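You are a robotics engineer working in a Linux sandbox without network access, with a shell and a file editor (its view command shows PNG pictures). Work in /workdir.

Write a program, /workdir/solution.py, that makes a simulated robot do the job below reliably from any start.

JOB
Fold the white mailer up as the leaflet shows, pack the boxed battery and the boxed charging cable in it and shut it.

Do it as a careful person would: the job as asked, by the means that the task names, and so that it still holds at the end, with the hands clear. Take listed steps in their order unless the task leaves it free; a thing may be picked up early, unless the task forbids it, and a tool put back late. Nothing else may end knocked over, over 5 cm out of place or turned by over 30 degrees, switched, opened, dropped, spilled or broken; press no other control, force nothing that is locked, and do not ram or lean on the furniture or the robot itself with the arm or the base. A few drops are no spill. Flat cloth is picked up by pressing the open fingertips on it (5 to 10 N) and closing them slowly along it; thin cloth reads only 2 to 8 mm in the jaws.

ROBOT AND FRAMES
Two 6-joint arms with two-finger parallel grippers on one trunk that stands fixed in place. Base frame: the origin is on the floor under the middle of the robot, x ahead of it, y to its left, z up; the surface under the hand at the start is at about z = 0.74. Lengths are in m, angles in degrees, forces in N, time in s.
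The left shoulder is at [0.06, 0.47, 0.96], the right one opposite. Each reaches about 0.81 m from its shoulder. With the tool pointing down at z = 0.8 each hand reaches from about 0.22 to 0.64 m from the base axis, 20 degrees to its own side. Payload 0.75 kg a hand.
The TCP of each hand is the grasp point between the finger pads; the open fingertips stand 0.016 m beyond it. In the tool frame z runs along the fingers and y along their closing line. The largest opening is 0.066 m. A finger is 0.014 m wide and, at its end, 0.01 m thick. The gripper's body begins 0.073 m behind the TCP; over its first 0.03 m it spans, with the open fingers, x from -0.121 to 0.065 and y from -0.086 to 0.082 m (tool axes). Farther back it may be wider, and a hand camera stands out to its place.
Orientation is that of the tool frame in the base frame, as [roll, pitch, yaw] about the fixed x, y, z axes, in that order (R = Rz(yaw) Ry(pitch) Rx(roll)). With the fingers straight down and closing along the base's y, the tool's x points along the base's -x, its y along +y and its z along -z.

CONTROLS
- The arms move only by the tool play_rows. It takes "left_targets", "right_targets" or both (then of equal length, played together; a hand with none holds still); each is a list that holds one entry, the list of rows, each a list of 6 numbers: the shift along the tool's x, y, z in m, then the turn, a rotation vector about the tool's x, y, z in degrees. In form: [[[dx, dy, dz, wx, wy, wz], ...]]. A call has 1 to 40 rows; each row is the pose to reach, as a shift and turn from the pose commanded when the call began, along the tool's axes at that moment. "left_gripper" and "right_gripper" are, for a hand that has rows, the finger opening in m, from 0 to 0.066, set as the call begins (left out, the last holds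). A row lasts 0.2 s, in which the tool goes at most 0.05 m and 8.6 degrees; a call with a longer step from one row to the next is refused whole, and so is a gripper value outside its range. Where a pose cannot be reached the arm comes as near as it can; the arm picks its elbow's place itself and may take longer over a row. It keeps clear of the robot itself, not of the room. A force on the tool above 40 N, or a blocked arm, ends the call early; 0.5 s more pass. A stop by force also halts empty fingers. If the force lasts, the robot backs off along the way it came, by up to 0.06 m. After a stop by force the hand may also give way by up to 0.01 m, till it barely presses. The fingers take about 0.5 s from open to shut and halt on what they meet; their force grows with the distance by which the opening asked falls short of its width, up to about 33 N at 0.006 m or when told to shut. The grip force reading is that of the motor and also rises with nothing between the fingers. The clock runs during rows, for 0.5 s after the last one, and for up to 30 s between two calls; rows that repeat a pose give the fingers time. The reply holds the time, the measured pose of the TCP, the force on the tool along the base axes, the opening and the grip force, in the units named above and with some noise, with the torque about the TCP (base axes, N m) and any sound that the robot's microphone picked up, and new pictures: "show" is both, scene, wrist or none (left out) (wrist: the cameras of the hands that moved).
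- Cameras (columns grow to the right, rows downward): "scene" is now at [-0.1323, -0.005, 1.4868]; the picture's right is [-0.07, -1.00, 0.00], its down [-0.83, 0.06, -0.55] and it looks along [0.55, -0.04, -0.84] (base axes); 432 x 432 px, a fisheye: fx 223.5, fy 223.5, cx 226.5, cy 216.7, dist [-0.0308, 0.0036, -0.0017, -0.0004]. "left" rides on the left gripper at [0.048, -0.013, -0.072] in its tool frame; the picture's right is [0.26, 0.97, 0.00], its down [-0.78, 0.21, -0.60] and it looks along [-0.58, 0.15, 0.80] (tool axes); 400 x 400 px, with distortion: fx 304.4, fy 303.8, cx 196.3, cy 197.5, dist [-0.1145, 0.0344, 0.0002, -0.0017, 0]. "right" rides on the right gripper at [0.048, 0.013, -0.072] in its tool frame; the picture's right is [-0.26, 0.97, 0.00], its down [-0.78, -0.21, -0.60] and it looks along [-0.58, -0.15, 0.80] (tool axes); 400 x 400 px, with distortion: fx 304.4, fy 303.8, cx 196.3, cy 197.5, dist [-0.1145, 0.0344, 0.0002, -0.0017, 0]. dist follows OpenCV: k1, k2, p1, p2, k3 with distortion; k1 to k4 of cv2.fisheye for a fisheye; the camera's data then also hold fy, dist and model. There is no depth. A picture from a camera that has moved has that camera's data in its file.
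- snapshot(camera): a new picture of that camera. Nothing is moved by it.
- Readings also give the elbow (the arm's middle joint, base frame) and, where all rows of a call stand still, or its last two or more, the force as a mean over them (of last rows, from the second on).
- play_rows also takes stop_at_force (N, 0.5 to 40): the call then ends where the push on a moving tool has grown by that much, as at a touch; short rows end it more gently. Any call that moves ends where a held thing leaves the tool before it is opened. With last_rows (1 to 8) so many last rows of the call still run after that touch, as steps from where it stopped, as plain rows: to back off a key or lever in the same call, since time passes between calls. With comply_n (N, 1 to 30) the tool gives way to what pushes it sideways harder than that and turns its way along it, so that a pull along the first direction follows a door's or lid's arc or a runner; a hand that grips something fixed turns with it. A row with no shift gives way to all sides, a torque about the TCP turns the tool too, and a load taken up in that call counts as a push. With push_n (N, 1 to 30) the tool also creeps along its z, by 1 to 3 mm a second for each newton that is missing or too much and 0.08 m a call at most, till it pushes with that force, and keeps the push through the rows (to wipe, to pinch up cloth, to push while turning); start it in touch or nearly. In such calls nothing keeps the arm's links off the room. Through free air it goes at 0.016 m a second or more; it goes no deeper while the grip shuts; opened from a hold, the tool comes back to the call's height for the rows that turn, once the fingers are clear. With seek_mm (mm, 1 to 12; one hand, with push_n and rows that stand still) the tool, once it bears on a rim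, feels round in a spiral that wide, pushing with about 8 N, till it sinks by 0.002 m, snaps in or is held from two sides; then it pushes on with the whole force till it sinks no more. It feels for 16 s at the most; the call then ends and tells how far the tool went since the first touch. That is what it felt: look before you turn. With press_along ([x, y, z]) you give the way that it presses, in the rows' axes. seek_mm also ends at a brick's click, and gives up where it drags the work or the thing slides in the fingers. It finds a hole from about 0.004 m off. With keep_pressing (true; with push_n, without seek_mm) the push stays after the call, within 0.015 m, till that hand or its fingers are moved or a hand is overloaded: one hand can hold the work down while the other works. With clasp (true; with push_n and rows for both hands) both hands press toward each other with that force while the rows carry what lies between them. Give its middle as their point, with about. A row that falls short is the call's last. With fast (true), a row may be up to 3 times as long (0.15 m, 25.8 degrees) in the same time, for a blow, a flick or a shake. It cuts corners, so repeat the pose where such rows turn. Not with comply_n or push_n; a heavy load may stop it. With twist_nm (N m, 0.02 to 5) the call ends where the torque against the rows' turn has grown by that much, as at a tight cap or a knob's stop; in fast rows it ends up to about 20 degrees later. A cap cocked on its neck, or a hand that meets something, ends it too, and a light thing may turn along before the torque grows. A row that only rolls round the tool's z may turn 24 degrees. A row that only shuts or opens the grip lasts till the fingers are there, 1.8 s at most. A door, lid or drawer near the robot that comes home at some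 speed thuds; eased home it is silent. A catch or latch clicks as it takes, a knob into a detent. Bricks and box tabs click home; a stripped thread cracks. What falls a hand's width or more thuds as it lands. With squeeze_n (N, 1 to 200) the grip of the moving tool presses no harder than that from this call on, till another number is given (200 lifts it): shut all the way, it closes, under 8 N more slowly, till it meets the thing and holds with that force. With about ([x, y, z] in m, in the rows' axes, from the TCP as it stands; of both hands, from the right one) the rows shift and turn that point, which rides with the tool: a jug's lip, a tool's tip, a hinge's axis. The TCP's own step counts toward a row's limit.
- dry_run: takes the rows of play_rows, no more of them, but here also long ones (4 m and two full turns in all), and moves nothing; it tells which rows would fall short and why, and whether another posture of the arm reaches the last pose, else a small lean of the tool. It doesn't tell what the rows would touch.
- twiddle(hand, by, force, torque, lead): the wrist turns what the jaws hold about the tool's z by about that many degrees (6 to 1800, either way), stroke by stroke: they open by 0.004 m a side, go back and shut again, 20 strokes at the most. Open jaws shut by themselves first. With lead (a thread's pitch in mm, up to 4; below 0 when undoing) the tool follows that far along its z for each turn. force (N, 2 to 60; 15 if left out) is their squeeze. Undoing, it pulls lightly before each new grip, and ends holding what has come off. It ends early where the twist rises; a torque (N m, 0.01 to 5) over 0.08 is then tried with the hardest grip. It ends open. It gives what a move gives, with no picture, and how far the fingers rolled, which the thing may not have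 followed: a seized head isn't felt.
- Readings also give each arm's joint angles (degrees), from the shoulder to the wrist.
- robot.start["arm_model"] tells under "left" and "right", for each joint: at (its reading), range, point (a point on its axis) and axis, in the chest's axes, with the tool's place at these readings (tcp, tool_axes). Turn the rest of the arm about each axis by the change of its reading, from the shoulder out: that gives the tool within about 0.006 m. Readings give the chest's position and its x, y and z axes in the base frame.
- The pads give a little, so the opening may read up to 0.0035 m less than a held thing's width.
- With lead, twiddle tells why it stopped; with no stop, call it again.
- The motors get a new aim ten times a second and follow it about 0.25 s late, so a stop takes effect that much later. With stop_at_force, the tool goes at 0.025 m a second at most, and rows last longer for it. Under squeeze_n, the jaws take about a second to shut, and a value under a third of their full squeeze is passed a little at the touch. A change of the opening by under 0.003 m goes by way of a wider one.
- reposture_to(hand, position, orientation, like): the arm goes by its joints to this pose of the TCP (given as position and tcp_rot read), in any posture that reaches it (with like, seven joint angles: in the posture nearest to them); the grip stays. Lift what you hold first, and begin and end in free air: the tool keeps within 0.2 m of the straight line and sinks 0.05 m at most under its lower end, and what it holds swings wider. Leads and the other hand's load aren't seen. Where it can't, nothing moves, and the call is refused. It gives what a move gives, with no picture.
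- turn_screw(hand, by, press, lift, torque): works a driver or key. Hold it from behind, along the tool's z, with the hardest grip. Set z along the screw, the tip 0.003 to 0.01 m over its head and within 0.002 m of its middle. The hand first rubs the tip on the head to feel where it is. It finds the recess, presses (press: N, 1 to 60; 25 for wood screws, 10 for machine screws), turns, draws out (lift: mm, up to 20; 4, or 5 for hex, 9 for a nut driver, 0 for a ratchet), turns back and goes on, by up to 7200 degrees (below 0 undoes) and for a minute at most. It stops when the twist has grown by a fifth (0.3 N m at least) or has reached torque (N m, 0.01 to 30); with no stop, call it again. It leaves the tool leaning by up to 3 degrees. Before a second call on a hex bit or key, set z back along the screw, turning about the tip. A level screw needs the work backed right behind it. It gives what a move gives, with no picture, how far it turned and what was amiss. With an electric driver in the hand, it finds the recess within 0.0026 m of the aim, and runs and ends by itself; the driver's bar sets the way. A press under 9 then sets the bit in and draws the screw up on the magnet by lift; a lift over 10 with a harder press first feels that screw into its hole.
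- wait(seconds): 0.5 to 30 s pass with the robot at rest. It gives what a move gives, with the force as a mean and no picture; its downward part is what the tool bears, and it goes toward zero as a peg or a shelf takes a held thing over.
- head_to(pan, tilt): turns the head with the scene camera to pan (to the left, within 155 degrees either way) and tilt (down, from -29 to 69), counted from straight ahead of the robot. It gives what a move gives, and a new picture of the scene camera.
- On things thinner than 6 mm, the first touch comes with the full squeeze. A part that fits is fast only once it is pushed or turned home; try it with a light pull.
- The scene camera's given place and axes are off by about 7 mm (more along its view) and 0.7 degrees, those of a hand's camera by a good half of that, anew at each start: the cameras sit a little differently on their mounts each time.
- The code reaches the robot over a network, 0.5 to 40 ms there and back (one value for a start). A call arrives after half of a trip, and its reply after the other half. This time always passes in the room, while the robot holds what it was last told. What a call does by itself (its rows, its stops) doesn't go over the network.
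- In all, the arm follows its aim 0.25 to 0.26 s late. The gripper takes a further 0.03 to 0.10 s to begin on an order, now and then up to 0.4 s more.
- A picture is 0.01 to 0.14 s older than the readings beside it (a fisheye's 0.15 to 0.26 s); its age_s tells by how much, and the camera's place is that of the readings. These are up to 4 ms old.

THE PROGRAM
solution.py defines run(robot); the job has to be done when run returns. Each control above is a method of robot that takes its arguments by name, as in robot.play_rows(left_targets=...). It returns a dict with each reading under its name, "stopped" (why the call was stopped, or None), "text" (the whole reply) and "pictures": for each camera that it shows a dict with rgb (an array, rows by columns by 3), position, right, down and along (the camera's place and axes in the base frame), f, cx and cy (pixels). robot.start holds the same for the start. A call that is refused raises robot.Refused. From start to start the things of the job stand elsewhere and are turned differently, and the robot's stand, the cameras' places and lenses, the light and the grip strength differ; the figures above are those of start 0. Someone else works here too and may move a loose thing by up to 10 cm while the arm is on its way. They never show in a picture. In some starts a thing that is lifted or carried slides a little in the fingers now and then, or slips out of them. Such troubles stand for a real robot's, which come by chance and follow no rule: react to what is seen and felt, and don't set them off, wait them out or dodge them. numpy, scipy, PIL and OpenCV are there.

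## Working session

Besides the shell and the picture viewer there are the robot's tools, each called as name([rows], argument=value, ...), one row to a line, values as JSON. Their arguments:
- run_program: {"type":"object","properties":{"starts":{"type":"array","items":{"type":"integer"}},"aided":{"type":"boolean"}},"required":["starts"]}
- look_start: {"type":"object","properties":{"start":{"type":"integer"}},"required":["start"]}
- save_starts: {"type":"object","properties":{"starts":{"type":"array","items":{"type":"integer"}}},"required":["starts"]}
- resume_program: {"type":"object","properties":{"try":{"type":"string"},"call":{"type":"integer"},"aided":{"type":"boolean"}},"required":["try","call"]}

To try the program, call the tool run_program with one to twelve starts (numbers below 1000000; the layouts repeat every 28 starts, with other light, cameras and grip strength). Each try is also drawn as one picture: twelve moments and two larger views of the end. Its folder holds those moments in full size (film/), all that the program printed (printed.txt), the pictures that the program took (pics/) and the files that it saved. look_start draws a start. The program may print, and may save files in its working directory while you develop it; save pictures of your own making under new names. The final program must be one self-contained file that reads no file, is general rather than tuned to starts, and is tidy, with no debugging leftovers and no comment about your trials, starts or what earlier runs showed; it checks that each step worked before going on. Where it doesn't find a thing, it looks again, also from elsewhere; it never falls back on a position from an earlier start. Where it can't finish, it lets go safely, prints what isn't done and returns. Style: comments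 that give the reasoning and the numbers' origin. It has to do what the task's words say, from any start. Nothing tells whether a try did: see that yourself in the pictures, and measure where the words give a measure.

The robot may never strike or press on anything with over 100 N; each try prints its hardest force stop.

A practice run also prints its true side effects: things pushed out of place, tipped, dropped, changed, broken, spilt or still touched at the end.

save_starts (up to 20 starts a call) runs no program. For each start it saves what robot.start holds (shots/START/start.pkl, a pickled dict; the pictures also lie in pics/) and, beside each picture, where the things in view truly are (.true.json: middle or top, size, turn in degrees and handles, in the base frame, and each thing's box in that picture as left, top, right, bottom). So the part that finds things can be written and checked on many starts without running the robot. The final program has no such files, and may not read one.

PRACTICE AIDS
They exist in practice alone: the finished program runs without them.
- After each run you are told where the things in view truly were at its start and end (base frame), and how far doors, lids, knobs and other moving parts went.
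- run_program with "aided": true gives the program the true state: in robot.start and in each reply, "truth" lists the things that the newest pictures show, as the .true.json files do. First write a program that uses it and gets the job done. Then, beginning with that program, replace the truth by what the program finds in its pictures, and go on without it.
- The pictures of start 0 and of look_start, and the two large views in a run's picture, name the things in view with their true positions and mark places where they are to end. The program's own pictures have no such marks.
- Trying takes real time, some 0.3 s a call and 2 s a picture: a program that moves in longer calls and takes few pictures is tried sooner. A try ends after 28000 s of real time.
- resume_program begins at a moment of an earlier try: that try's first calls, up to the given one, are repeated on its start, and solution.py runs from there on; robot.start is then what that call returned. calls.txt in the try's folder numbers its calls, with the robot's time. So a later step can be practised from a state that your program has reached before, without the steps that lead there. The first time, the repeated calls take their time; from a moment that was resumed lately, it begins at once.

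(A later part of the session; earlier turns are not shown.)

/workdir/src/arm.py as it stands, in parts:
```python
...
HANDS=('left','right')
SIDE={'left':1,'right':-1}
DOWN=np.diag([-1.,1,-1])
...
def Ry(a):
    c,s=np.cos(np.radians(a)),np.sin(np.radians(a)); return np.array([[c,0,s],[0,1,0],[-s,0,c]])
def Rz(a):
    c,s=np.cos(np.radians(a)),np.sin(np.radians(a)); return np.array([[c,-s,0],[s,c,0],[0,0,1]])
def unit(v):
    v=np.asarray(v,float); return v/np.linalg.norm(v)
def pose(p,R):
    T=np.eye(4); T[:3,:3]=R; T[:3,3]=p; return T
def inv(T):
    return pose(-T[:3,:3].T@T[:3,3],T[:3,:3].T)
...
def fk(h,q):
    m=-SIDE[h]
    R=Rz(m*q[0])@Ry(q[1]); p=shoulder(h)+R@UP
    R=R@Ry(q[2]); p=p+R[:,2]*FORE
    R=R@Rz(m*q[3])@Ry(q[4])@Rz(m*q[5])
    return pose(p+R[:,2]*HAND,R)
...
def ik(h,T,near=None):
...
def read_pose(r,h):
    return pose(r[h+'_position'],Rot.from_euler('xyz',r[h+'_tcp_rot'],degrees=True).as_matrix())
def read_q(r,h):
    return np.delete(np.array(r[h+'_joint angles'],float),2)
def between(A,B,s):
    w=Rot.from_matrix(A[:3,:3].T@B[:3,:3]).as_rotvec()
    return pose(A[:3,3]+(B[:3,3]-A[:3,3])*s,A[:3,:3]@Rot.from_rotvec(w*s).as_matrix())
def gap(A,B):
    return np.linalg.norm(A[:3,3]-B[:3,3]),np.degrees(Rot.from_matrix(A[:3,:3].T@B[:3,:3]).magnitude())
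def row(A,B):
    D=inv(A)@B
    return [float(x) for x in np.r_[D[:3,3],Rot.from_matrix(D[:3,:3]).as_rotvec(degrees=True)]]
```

```bash
cd /workdir; cat > tmp/an2.py <<'EOF'
exec(open('src/arm.py').read())
np.set_printoptions(precision=3,suppress=True,linewidth=200)
D=[]
for run in ('004_start0','004_start2'):
  L=pickle.load(open(f'runs/{run}/log.pkl','rb'))
  for h in HANDS:
    qc=np.array([ik(h,l['cmd'][h]) for l in L]); qr=np.array([ik(h,read_pose(l['r'],h)) for l in L])
    for i in range(36,len(L)):
        T=between(L[i-1]['cmd'][h],L[i]['cmd'][h],0.8)
        d=qc[i]-ik(h,T)
        q=qr[i]; Tr=fk(h,q); u=np.array([np.cos(np.radians(q[0])),-SIDE[h]*np.sin(np.radians(q[0])),0])
        D.append((d,qr[i]-qc[i],np.sin(np.radians(q[1]+11.3)),np.sin(np.radians(q[1]+q[2])),Tr[:3,2]@u,q))
d=np.array([x[0] for x in D]); e=np.array([x[1] for x in D]); f=np.array([x[2:5] for x in D])
for j in range(6):
    m=abs(d[:,j])>0.8
    s=np.sign(d[m,j])[:,None]; F=np.c_[np.ones(m.sum()),f[m]]
    for A in (np.c_[F[:,:1],s],np.c_[F,s],np.c_[F,s*F],np.c_[F,s,d[m,j]]):
        x=np.linalg.lstsq(A,e[m,j],rcond=None)[0]
        print(j,m.sum(),x,(e[m,j]-A@x).std().round(2))
EOF
python3 tmp/an2.py
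```

```text
0 160 [ 0.038 -0.188] 0.14
0 160 [ 0.119 -0.116 -0.037 -0.071 -0.189] 0.14
0 160 [-0.004 -0.111  0.099 -0.059 -0.412  0.018  0.25  -0.014] 0.13
0 160 [ 0.12  -0.116 -0.038 -0.071 -0.188 -0.   ] 0.14
1 154 [ 0.965 -0.832] 0.28
1 154 [ 0.604  0.985  0.035  0.11  -0.962] 0.22
1 154 [ 0.357  1.104  0.36   0.15  -0.681 -0.553 -0.132 -0.022] 0.2
1 154 [ 0.551  1.044  0.082  0.099 -0.919 -0.014] 0.22
2 164 [ 0.346 -0.47 ] 0.22
2 164 [-0.072  0.092  0.425  0.153 -0.457] 0.22
2 164 [-0.164  0.055  0.526  0.151 -0.084 -0.017 -0.429  0.024] 0.21
2 164 [-0.104  0.105  0.461  0.148 -0.468  0.003] 0.22
3 178 [-0.104 -0.269] 0.23
3 178 [-0.128  0.155 -0.059  0.155 -0.269] 0.23
3 178 [-0.121  0.113 -0.051  0.115 -0.005 -0.045 -0.256 -0.253] 0.23
3 178 [ 0.073  0.155 -0.293  0.171 -0.177 -0.015] 0.22
4 176 [-0.019 -0.249] 0.22
4 176 [-0.279  0.007  0.276  0.139 -0.236] 0.22
4 176 [-0.246  0.     0.221  0.155 -0.315 -0.007  0.114 -0.099] 0.22
4 176 [-0.301  0.011  0.304  0.132 -0.224 -0.003] 0.22
5 188 [ 0.047 -0.254] 0.28
5 188 [-0.025 -0.115  0.14  -0.077 -0.256] 0.28
5 188 [-0.063 -0.058  0.168 -0.042 -0.196  0.149 -0.115 -0.136] 0.27
5 188 [-0.1   -0.104  0.223 -0.069 -0.214 -0.005] 0.28
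```

```bash
cd /workdir; cat > src/mot0.py <<'EOF'
def droop(q):
    s=np.sin(np.radians(q[1]+11.3))
    return np.array([0.03,0.68+1.1*s,0.35,-0.1,0,0]),np.array([0.19,0.8+0.55*s,0.47,0.27,0.24,0.25])
class Arms:
    def __init__(s,robot):
        s.robot=robot; s.cmd={}; s.q={}; s.lag={}; s.log=[]; s.r=robot.start
    def sync(s,h,p,R=DOWN):
        s.r=s.robot.reposture_to(hand=h,position=[float(x) for x in p],orientation=[float(x) for x in Rot.from_matrix(R).as_euler('xyz',degrees=True)])
        s.cmd[h]=pose(p,R); s.q[h]=read_q(s.r,h)
        sag,fr=droop(s.q[h]); s.lag[h]=np.clip((ik(h,s.cmd[h],s.q[h])+sag-s.q[h])/fr,-1,1)
    def play(s,qs,hold=1,grip={},**kw):
        n=max(len(v) for v in qs.values())+hold
        for a in range(0,n,40):
            args={}
            for h,path in qs.items():
                rows=[]
                for i in range(a,min(n,a+40)):
                    q=path[min(i,len(path)-1)]
                    s.lag[h]=np.clip(s.lag[h]+(q-s.q[h])/0.1,-1,1); s.q[h]=q
                    sag,fr=droop(q); T=fk(h,q-sag+fr*s.lag[h])
                    rows.append(row(s.cmd[h],T))
                s.cmd[h]=T; args[h+'_targets']=[rows]
                if h in grip: args[h+'_gripper']=grip[h]
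            k=dict(kw)
            if a+40<n: k.pop('show',None)
            s.r=s.robot.play_rows(**args,**k)
            if s.r['stopped'] or 'reach' in s.r['text']: print('STOP',s.r['stopped'],s.r['text'][-200:])
        s.log.append(dict(cmd=dict(s.cmd),q=dict(s.q),lag=dict(s.lag),r=s.r))
        return s.r
    def goq(s,tg,**kw):
        n=1
        for h,q in tg.items():
            P=[fk(h,s.q[h]+(q-s.q[h])*t) for t in np.linspace(0,1,11)]
            g=np.array([gap(a,b) for a,b in zip(P,P[1:])]).max(0)*10
            n=max(n,int(np.ceil(max(g[0]/0.025,g[1]/5.5))))
        n+=1
        t=np.arange(1,n+1)/(n-0.7); t=np.minimum(t,1)
        t[-2]=min(t[-2],1-0.3/n)
        return s.play({h:[s.q[h]+(q-s.q[h])*x for x in t] for h,q in tg.items()},**kw)
def cam_in_tool(h):
    m=SIDE[h]
    R=np.array([[0.2588*m,0.9659,0],[-0.7763,0.208*m,-0.595],[-0.575,0.154*m,0.8035]]).T
    u,_,v=np.linalg.svd(R)
    return pose([0.048,-0.013*m,-0.072],u@v)
def cam_look(h,eye,at,roll):
    z=unit(np.array(at)-eye); x=unit(np.cross(z,[0.01,0.02,1])); y=np.cross(z,x)
    return pose(eye,np.c_[x,y,z]@Rz(roll))@inv(cam_in_tool(h))
def okq(q): return q is not None and q[2]>22 and q[1]<66 and 20<q[4]<120 and abs(q[5])<168 and abs(q[3])<100
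EOF
cat > src/e3.py <<'EOF'
def run(robot):
    A=Arms(robot)
    home={}
    for h in HANDS:
        A.sync(h,[0.3,0.42*SIDE[h],1.03]); home[h]=A.q[h]
    robot.head_to(pan=0,tilt=58)
    A.log.append(dict(r=robot.snapshot(camera='scene')))
    m=[t for t in robot.start['truth'] if t['name']=='white mailer'][0]
    c=np.array(m['centre']); B=Rz(m['yaw'])
    rng=np.random.default_rng(1)
    for h in HANDS:
        qs=[]
        while len(qs)<16:
            at=c+B@[rng.uniform(-0.1,0.1),rng.uniform(-0.03,0.14),0]
            eye=at+[rng.uniform(-0.15,0.15),rng.uniform(-0.15,0.15),rng.uniform(0.17,0.36)]
            T=cam_look(h,eye,at,rng.uniform(0,360))@pose([0,0,0],Ry(-8))
            q=ik(h,T)
            if okq(q) and T[2,3]>0.86 and T[2,2]<-0.6 and T[0,3]<0.52 and T[0,3]>0.24 and abs(q[3])<60: qs.append(q)
        for q in sorted(qs,key=lambda q:q[5]):
            A.goq({h:q},hold=2,show='wrist')
        A.goq({h:home[h]})
    # the right hand seen by the left
    for roll,g in ((0,0.066),(0,0.0),(60,0.0),(-60,0.0),(-120,0.03),(150,0.03)):
        TR=pose([0.38,-0.13,0.93],Rz(roll+30)@DOWN)
        A.goq({'right':ik('right',TR)},grip={'right':g})
        best=None
        for r in range(0,360,5):
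            T=cam_look('left',np.array([0.36,0.16,0.96]),[0.38,-0.13,0.98],r)@pose([0,0,0],Ry(-10))
            q=ik('left',T)
            if okq(q) and (best is None or T[2,2]<best[0]): best=(T[2,2],q)
        A.goq({'left':best[1]},show='both',hold=2)
    pickle.dump(A.log,open('log.pkl','wb'))
EOF
cat src/arm.py src/mot0.py src/e3.py > solution.py; python3 -c "
exec(open('solution.py').read())
s=pickle.load(open(f'shots/0/start.pkl','rb'))
for h in HANDS:
  p=s['pictures'][h]; print((inv(read_pose(s,h))@pose(p['position'],np.c_[p['right'],p['down'],p['along']])).round(4), cam_in_tool(h).round(4))
for r in range(0,360,30):
            T=cam_look('left',np.array([0.36,0.16,0.96]),[0.38,-0.13,0.98],r)@pose([0,0,0],Ry(-10))
            q=ik('left',T); print(r,okq(q),q, T[:3,3])
"
```

```text
[[ 2.550e-01 -7.765e-01 -5.763e-01  4.870e-02]
 [ 9.669e-01  2.050e-01  1.515e-01 -1.290e-02]
 [ 5.000e-04 -5.958e-01  8.031e-01 -7.350e-02]
 [ 0.000e+00  0.000e+00  0.000e+00  1.000e+00]] [[ 0.2588 -0.7762 -0.5749  0.048 ]
 [ 0.9659  0.208   0.154  -0.013 ]
 [ 0.     -0.5952  0.8036 -0.072 ]
 [ 0.      0.      0.      1.    ]]
[[-0.2567 -0.7765 -0.5754  0.0478]
 [ 0.9665 -0.2057 -0.1536  0.0131]
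 [ 0.001  -0.5956  0.8033 -0.0717]
 [ 0.      0.      0.      1.    ]] [[-0.2588 -0.7762 -0.5749  0.048 ]
 [ 0.9659 -0.208  -0.154   0.013 ]
 [-0.     -0.5952  0.8036 -0.072 ]
 [ 0.      0.      0.      1.    ]]
0 False [ 38.54111618  42.03907549 114.84831026 142.02984779 103.1715563
   3.82352143] [0.36588544 0.07314718 0.96888534]
30 False [ 34.10596748  43.76323396 107.0196809  125.81395985 103.07007742
 -20.18710523] [0.36446028 0.07301868 0.96844722]
60 False [ 30.93531084  42.13450369 101.22472348 111.06193712  98.39056558
 -42.04065557] [0.36344849 0.07287352 0.96735417]
90 True [ 29.36742278  37.56452798  98.9156726   98.9786452   90.28673021
 -62.796759  ] [0.36312119 0.07275059 0.96589908]
120 True [ 29.50921703  30.74710256 100.70368296  90.54427216  78.90076628
 -83.83381165] [0.36356606 0.07268284 0.96447183]
150 True [  31.42271126   22.90521292  106.11341093   87.42772038   64.41518373
 -106.96802957] [0.36466391 0.07268842 0.96345486]
180 True [  35.06245597   15.85537295  113.77881019   93.47880159   48.4025142
 -136.44973321] [0.36612056 0.07276583 0.96312066]
210 False [ 39.93890686  11.83165161 121.8288634  117.12750369  36.96573883
 178.29718942] [0.36754572 0.07289433 0.96355878]
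240 False [ 44.70762143  12.84373705 128.14945075 150.99817587  42.13640363
 123.0950378 ] [0.3685575  0.07303949 0.96465183]
270 False [ 47.42644176  19.20029211 130.76767109 166.48240225  61.30964941
  84.2948463 ] [0.36888481 0.07316242 0.96610692]
300 False [ 46.82858344  28.39188577 128.73490818 166.41026441  81.81560892
  55.93100975] [0.36843994 0.07323017 0.96753417]
330 False [ 43.32239243  36.74583886 122.79554343 156.95480328  96.50286459
  29.63398152] [0.36734209 0.07322459 0.96855114]
```

run_program(starts=[2], aided=true)

```text
start 2: the program ran to its end; ended at 169 s after 52 calls; force stops 0; side effects: none; picture: runs/005_start2/film.png
truly, at the start (base frame, m): white mailer middle [0.365, 0.01, 0.741], turned -100.0 degrees; boxed battery middle [0.45, -0.31, 0.748], turned -30.0 degrees; white mailer inside top [0.369, 0.009, 0.742], turned -100.0 degrees; boxed charging cable middle [0.344, 0.289, 0.749], turned 66.0 degrees; white mailer left front ear middle [0.304, 0.134, 0.741], turned to -0.0 degrees (shut 90.0, open 0.0); white mailer left outer wall middle [0.385, 0.128, 0.741], turned to -0.0 degrees (shut 90.0, open 0.0); white mailer left wall top middle [0.391, 0.159, 0.741], turned to 0.0 degrees (shut 90.0, open 0.0); white mailer left inner wall middle [0.396, 0.189, 0.741], turned to 0.0 degrees (shut 90.0, open 0.0); white mailer front wall middle [0.284, 0.024, 0.741], turned to 0.0 degrees (shut 90.0, open 0.0); white mailer left back ear middle [0.464, 0.107, 0.741], turned to 0.0 degrees (shut 90.0, open 0.0); white mailer back wall middle [0.447, -0.004, 0.741], turned to -0.0 degrees (shut 90.0, open 0.0); white mailer left lid wing middle [0.546, 0.085, 0.741], turned to 0.0 degrees (shut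 90.0, open 0.0); white mailer right front ear middle [0.267, -0.087, 0.741], turned to -0.0 degrees (shut 90.0, open 0.0); white mailer right outer wall middle [0.345, -0.108, 0.741], turned to -0.0 degrees (shut 90.0, open 0.0); white mailer right inner wall middle [0.335, -0.17, 0.741], turned to 0.0 degrees (shut 90.0, open 0.0); white mailer right wall top middle [0.34, -0.139, 0.741], turned to 0.0 degrees (shut 90.0, open 0.0)
truly, at the end (base frame, m): white mailer middle [0.365, 0.01, 0.741], turned -100.0 degrees; boxed battery middle [0.45, -0.31, 0.748], turned -30.0 degrees; white mailer inside top [0.369, 0.009, 0.742], turned -100.0 degrees; boxed charging cable middle [0.344, 0.289, 0.749], turned 66.0 degrees; white mailer right outer wall middle [0.345, -0.108, 0.741], turned to -0.0 degrees (shut 90.0, open 0.0); white mailer right wall top middle [0.34, -0.139, 0.741], turned to 0.0 degrees (shut 90.0, open 0.0); white mailer right back ear middle [0.427, -0.114, 0.741], turned to 0.0 degrees (shut 90.0, open 0.0); white mailer right inner wall middle [0.335, -0.17, 0.741], turned to 0.0 degrees (shut 90.0, open 0.0); white mailer right front ear middle [0.267, -0.087, 0.741], turned to -0.0 degrees (shut 90.0, open 0.0); white mailer left outer wall middle [0.385, 0.128, 0.741], turned to -0.0 degrees (shut 90.0, open 0.0); white mailer right lid wing middle [0.511, -0.12, 0.741], turned to 0.0 degrees (shut 90.0, open 0.0); white mailer back wall middle [0.447, -0.004, 0.741], turned to -0.0 degrees (shut 90.0, open 0.0); white mailer front wall middle [0.284, 0.024, 0.741], turned to 0.0 degrees (shut 90.0, open 0.0); white mailer left front ear middle [0.304, 0.134, 0.741], turned to -0.0 degrees (shut 90.0, open 0.0); white mailer left back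 ear middle [0.464, 0.107, 0.741], turned to 0.0 degrees (shut 90.0, open 0.0); white mailer left inner wall middle [0.396, 0.189, 0.741], turned to 0.0 degrees (shut 90.0, open 0.0)
truly, parts that move: white mailer left front ear turns from 90 (shut) to 0 (open) degrees: -0 at the start, -0 to -0 on the way, -0 at the end; white mailer left outer wall turns from 90 (shut) to 0 (open) degrees: -0 at the start, -0 to -0 on the way, -0 at the end; white mailer left wall top turns from 90 (shut) to 0 (open) degrees: 0 at the start, 0 to 0 on the way, 0 at the end; white mailer left inner wall turns from 90 (shut) to 0 (open) degrees: 0 at the start, 0 to 0 on the way, 0 at the end; white mailer front wall turns from 90 (shut) to 0 (open) degrees: 0 at the start, 0 to 0 on the way, 0 at the end; white mailer left back ear turns from 90 (shut) to 0 (open) degrees: 0 at the start, 0 to 0 on the way, 0 at the end; white mailer back wall turns from 90 (shut) to 0 (open) degrees: -0 at the start, -0 to -0 on the way, -0 at the end; white mailer left lid wing turns from 90 (shut) to 0 (open) degrees: 0 at the start, 0 to 0 on the way, 0 at the end
```

```bash
cd /workdir; cat runs/005_start2/printed.txt; cat > mont.py <<'EOF'
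import sys,glob,cv2,numpy as np,os
def mont(ims,cols,size,out,labels=None):
    T=[]
    for k,i in enumerate(ims):
        if isinstance(i,str): lab=os.path.basename(i)[:-4]; i=cv2.imread(i)
        else: lab=labels[k] if labels else ''
        i=cv2.resize(i,(size,int(size*i.shape[0]/i.shape[1])),interpolation=cv2.INTER_AREA if size<i.shape[1] else cv2.INTER_CUBIC)
        cv2.putText(i,lab,(3,14),0,0.45,(0,0,255),1); T.append(i)
    H=max(t.shape[0] for t in T); T=[np.pad(t,((0,H-t.shape[0]),(0,0),(0,0))) for t in T]
    while len(T)%cols: T.append(np.zeros_like(T[0]))
    cv2.imwrite(out,np.vstack([np.hstack(T[r:r+cols]) for r in range(0,len(T),cols)]))
if __name__=='__main__':
    mont(sys.argv[3:],int(sys.argv[1]),int(sys.argv[2]),'tmp/a.png')
EOF
ls runs/005_start2/pics/*.png | wc -l; python3 mont.py 4 450 $(ls runs/005_start2/pics/*.png | tail -12)
```

```text
49
```

View /workdir/tmp/a.png

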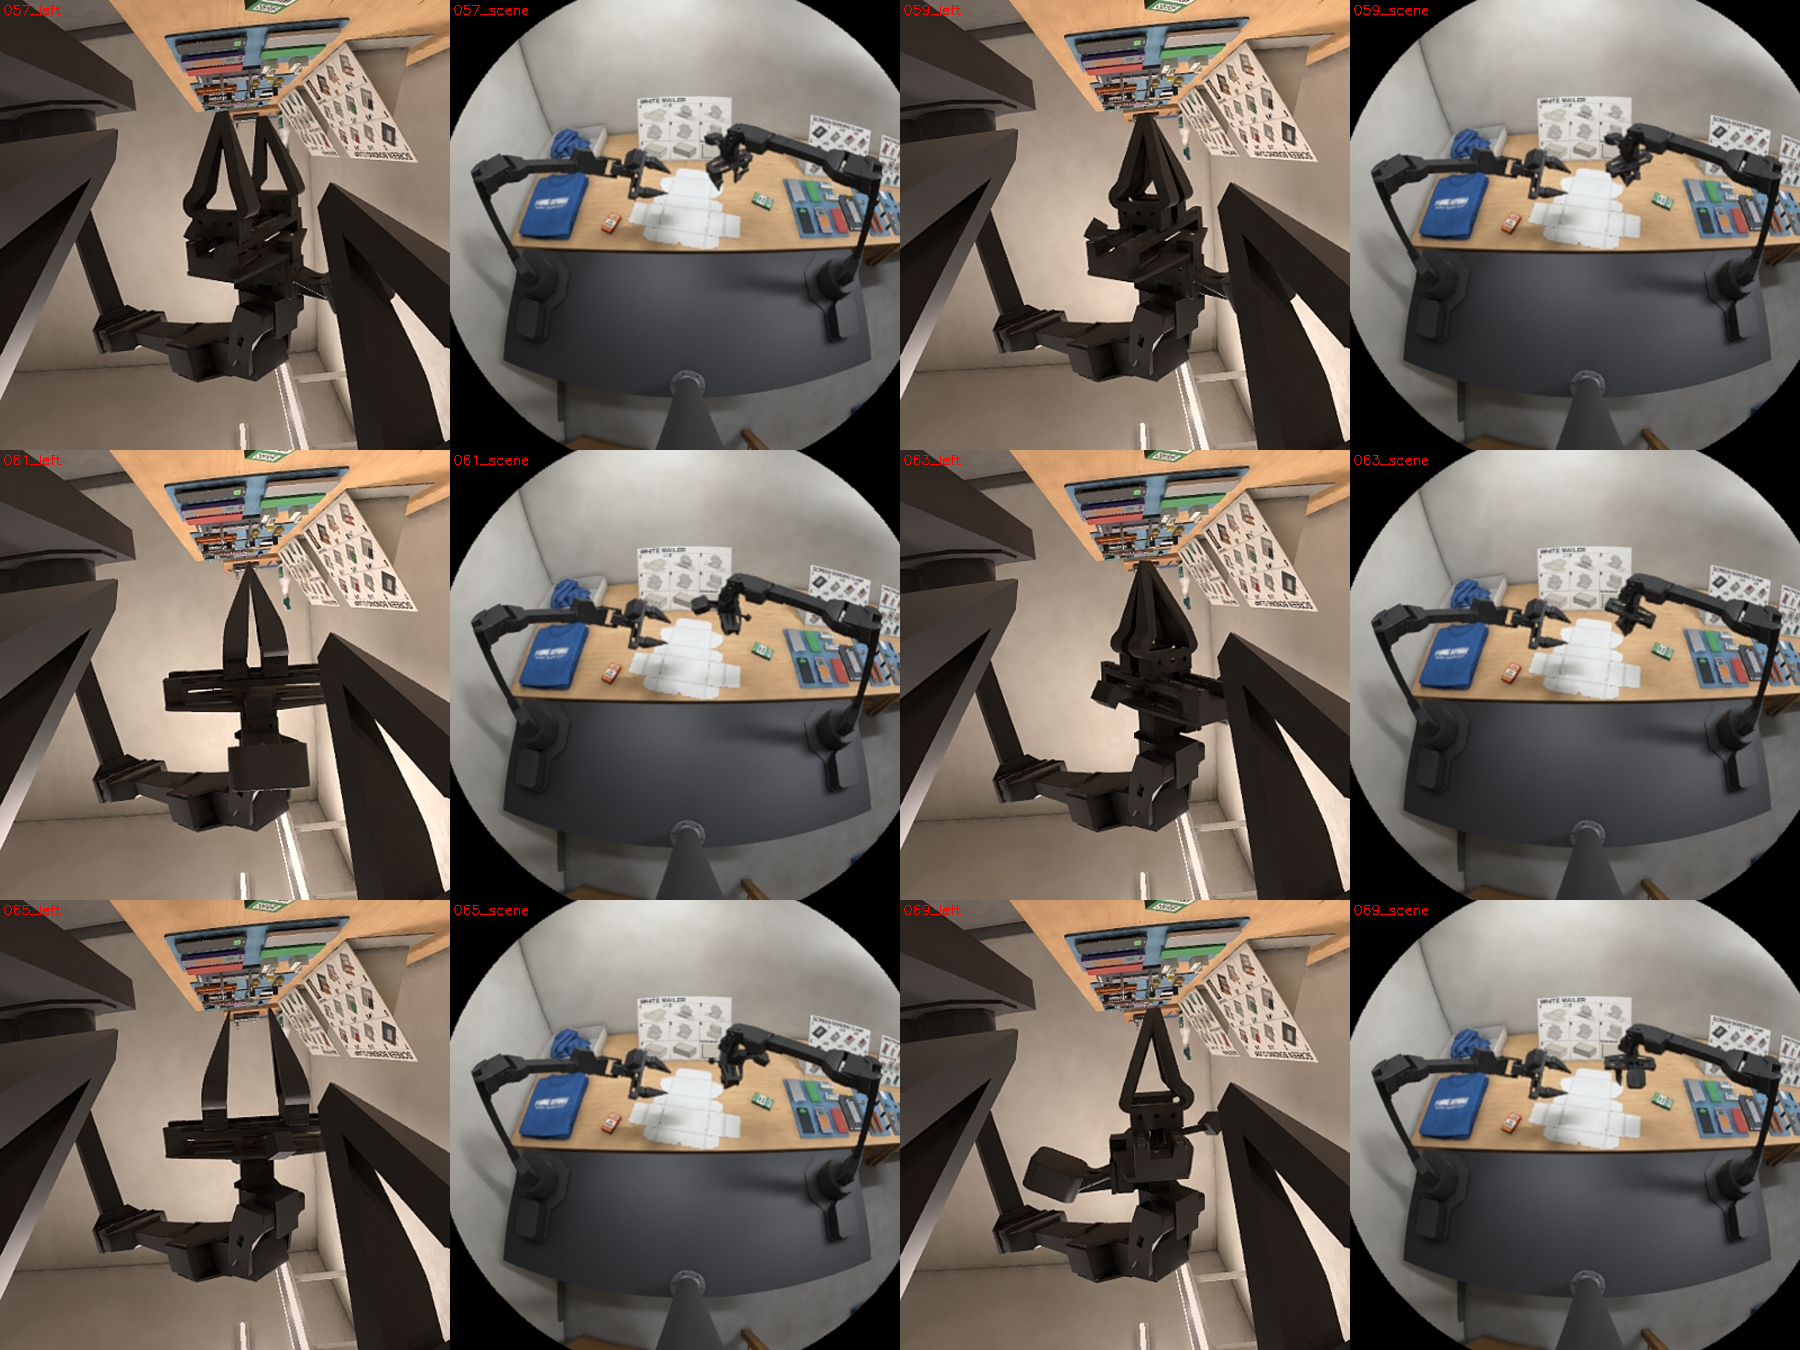

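```bash
cd /workdir; python3 mont.py 8 240 $(ls runs/005_start2/pics/*.png | head -37 | tail -32)
```

```text
(no output)
```

View /workdir/tmp/a.png

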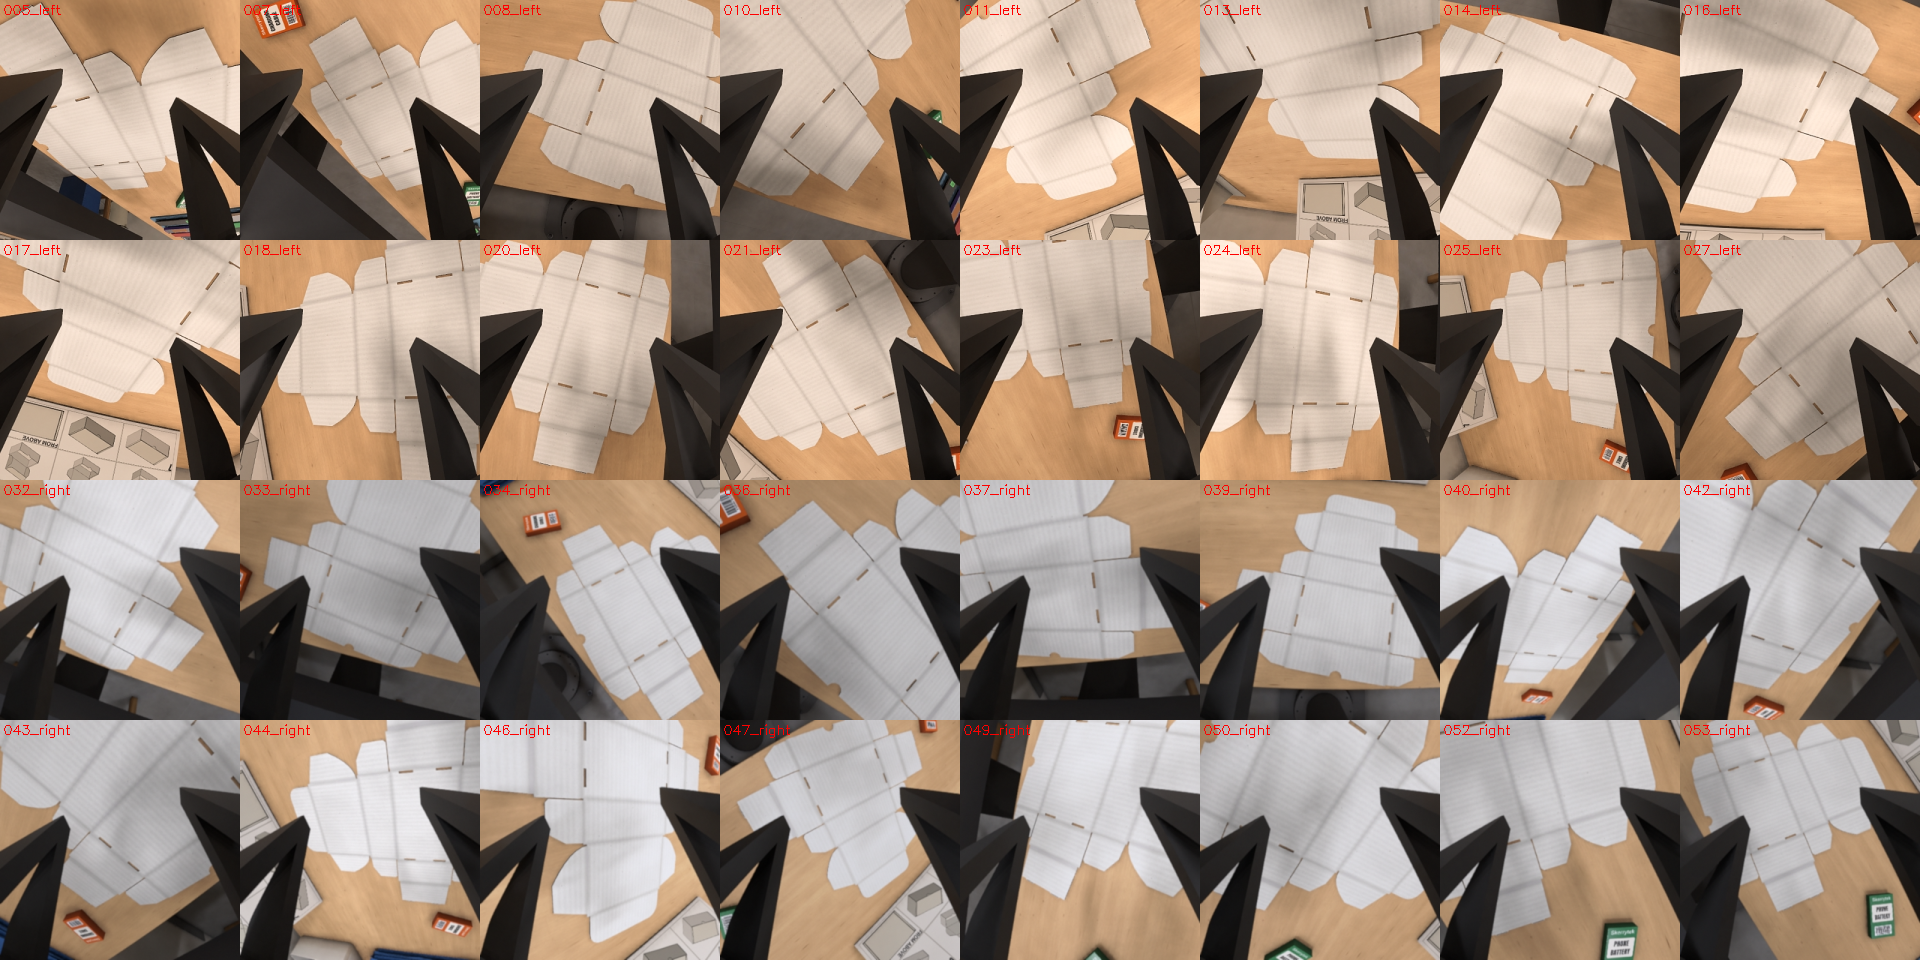

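```bash
cd /workdir; cat > tmp/an3.py <<'EOF'
exec(open('src/arm.py').read())
import json,collections
np.set_printoptions(precision=1,suppress=True,linewidth=200)
acc=collections.defaultdict(list)
for i in range(20):
    d={}
    for c in ('scene','left','right'):
        for t in json.load(open(f'shots/{i}/pics/000_{c}.true.json'))['things']: d[t['name']]=t
    m=d['white mailer']; c=np.array(m['centre'])
    v=np.array(d['white mailer right inner wall']['centre'])-d['white mailer left inner wall']['centre'] if 'white mailer right inner wall' in d and 'white mailer left inner wall' in d else None
    B=Rz(np.degrees(np.arctan2(v[1],v[0])) if v is not None else m['yaw'])
    for n,t in d.items():
        if 'pivot' in t:
            acc[n].append(np.r_[(B.T@(t['pivot']-c))[:2],(B.T@(t['centre']-c))[:2],(B.T@(t['handles'][0]-c))[:2] if 'handles' in t else [0,0]]*1000)
for n in sorted(acc): print(n,len(acc[n]),np.mean(acc[n],0))
EOF
python3 tmp/an3.py
cat > src/cam.py <<'EOF'
def cam_pose(p):
    R=np.c_[p['right'],p['down'],p['along']]; u,_,v=np.linalg.svd(R)
    return pose(p['position'],u@v)
def project(p,C,P):
    X=(np.asarray(P,float)-C[:3,3])@C[:3,:3]; k=p['dist']
    if p['model']=='fisheye':
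        r=np.hypot(X[...,0],X[...,1])+1e-12; t=np.arctan2(r,X[...,2])
        s=t*(1+k[0]*t**2+k[1]*t**4+k[2]*t**6+k[3]*t**8)/r
        x,y=X[...,0]*s,X[...,1]*s
    else:
        z=np.maximum(X[...,2],1e-4); a,b=X[...,0]/z,X[...,1]/z; r2=np.minimum(a*a+b*b,2.0)
        s=1+k[0]*r2+k[1]*r2**2+k[4]*r2**3
        x=a*s+2*k[2]*a*b+k[3]*(r2+2*a*a); y=b*s+k[2]*(r2+2*b*b)+2*k[3]*a*b
    return np.stack([p['f']*x+p['cx'],p['fy']*y+p['cy']],-1)
def rays(p,C,uv):
    K=np.array([[p['f'],0,p['cx']],[0,p['fy'],p['cy']],[0,0,1]]); uv=np.asarray(uv,float).reshape(-1,1,2)
    d=np.asarray(p['dist'],float)
    n=cv2.fisheye.undistortPoints(uv,K,d) if p['model']=='fisheye' else cv2.undistortPoints(uv,K,d)
    v=np.c_[n.reshape(-1,2),np.ones(len(uv))]@C[:3,:3].T
    return v/np.linalg.norm(v,axis=1)[:,None]
def on_plane(p,C,uv,z):
    v=rays(p,C,uv); return C[:3,3]+v*((z-C[2,3])/v[:,2])[:,None]
EOF
cat > tmp/an4.py <<'EOF'
exec(open('src/arm.py').read()); exec(open('src/cam.py').read())
from mont import mont
L=pickle.load(open('runs/005_start2/log.pkl','rb'))
P=[(h,l['r']['pictures'][h],l) for l in L for h in ('scene','left','right') if h in l['r'].get('pictures',{})]
B=pose([0.365,0.01,0.742],Rz(-99.8))
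out=[]
for k in (0,19,28):
    h,p,l=P[k]
    x,y=np.meshgrid(np.arange(-250,250,0.7)/1000,np.arange(290,-150,-0.7)/1000)
    uv=project(p,cam_pose(p),np.stack([x,y,0*x],-1)@B[:3,:3].T+B[:3,3]).astype(np.float32)
    im=cv2.remap(p['rgb'][...,::-1],uv[...,0],uv[...,1],cv2.INTER_CUBIC)
    for g in range(-250,300,50):
        cv2.line(im,(int((g+250)/0.7),0),(int((g+250)/0.7),999),(0,0,255),1) if g==0 else None
        cv2.line(im,(0,int((290-g)/0.7)),(999,int((290-g)/0.7)),(0,0,255),1) if g==0 else None
    out.append(im)
mont(out,3,660,'tmp/a.png')
EOF
PYTHONPATH=. python3 tmp/an4.py
```

```text
white mailer back wall 19 [ 0.1 53.6  0.1 82.6  0.   0. ]
white mailer front wall 16 [ -0.  -53.5  -0.1 -82.2   0.    0. ]
white mailer left back ear 18 [ -88.3   83.1 -111.7   81.  -129.8   77.1]
white mailer left front ear 18 [ -88.4  -83.1 -111.8  -80.8 -129.9  -76.9]
white mailer left inner wall 18 [-153.5    0.2 -182.     0.3 -203.     0.1]
white mailer left lid wing 9 [ -82.2  163.3 -103.6  165.6 -124.1  176.4]
white mailer left outer wall 20 [ -90.7    0.1 -120.1   -0.     0.     0. ]
white mailer left wall top 20 [-148.7    0.  -151.2    0.     0.     0. ]
white mailer lid 10 [  0.2 111.6   0.1 163.8   0.    0. ]
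white mailer right back ear 15 [ 88.5  83.  112.   80.8 130.   76.9]
white mailer right front ear 11 [ 88.4 -83.  112.  -80.9 130.1 -76.9]
white mailer right inner wall 17 [153.7   0.1 182.2   0.1 203.2   0.1]
white mailer right lid wing 11 [ 82.4 163.1 104.1 165.4 124.4 176.1]
white mailer right outer wall 17 [ 90.9  -0.  119.9  -0.1   0.    0. ]
white mailer right wall top 13 [148.9   0.1 151.2   0.1   0.    0. ]
white mailer tuck flap 1 [ -0.3 215.5  -0.1 242.1  -0.2 260.2]Traceback (most recent call last):
  File "/workdir/tmp/an4.py", line 1, in <module>
    exec(open('src/arm.py').read()); exec(open('src/cam.py').read())
    ~~~~^^^^^^^^^^^^^^^^^^^^^^^^^^^
  File "<string>", line 1, in <module>
ModuleNotFoundError: No module named 'cv2'
```

View /workdir/tmp/a.png

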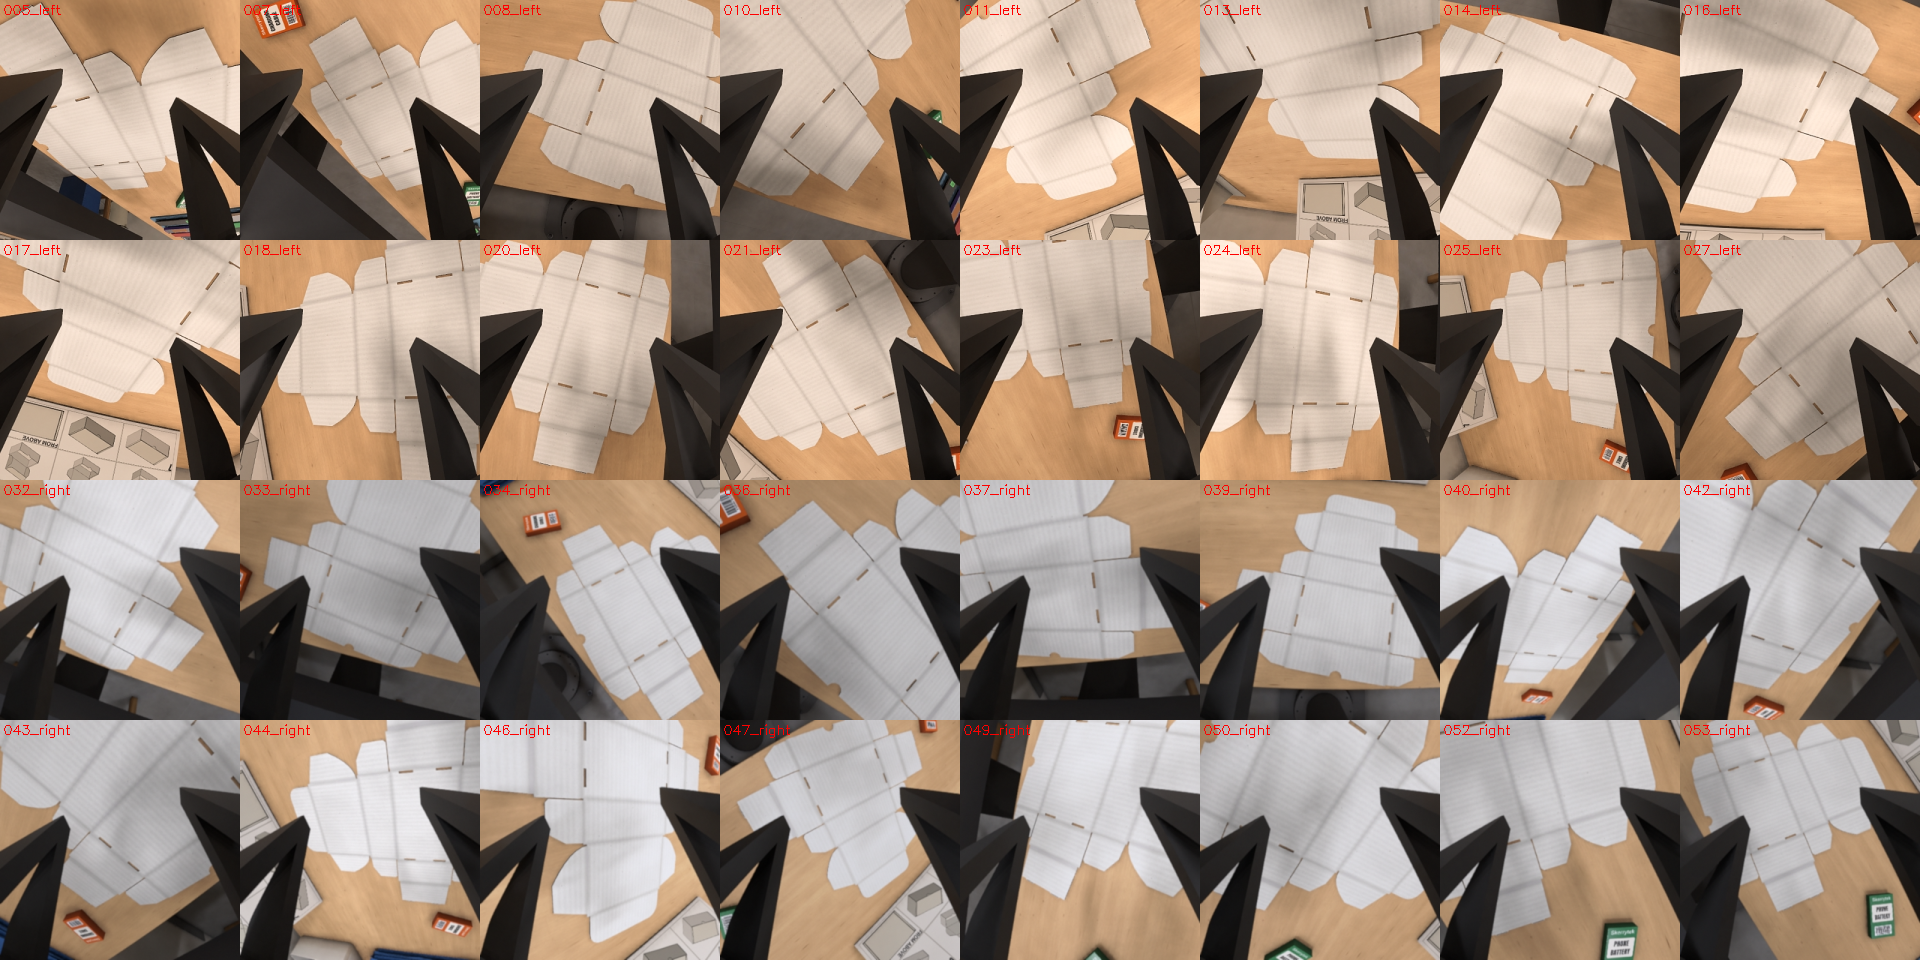

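```bash
cd /workdir; sed -i '1i import sys; sys.path.insert(0,".")' tmp/an4.py; python3 tmp/an4.py
```

```text
(no output)
```

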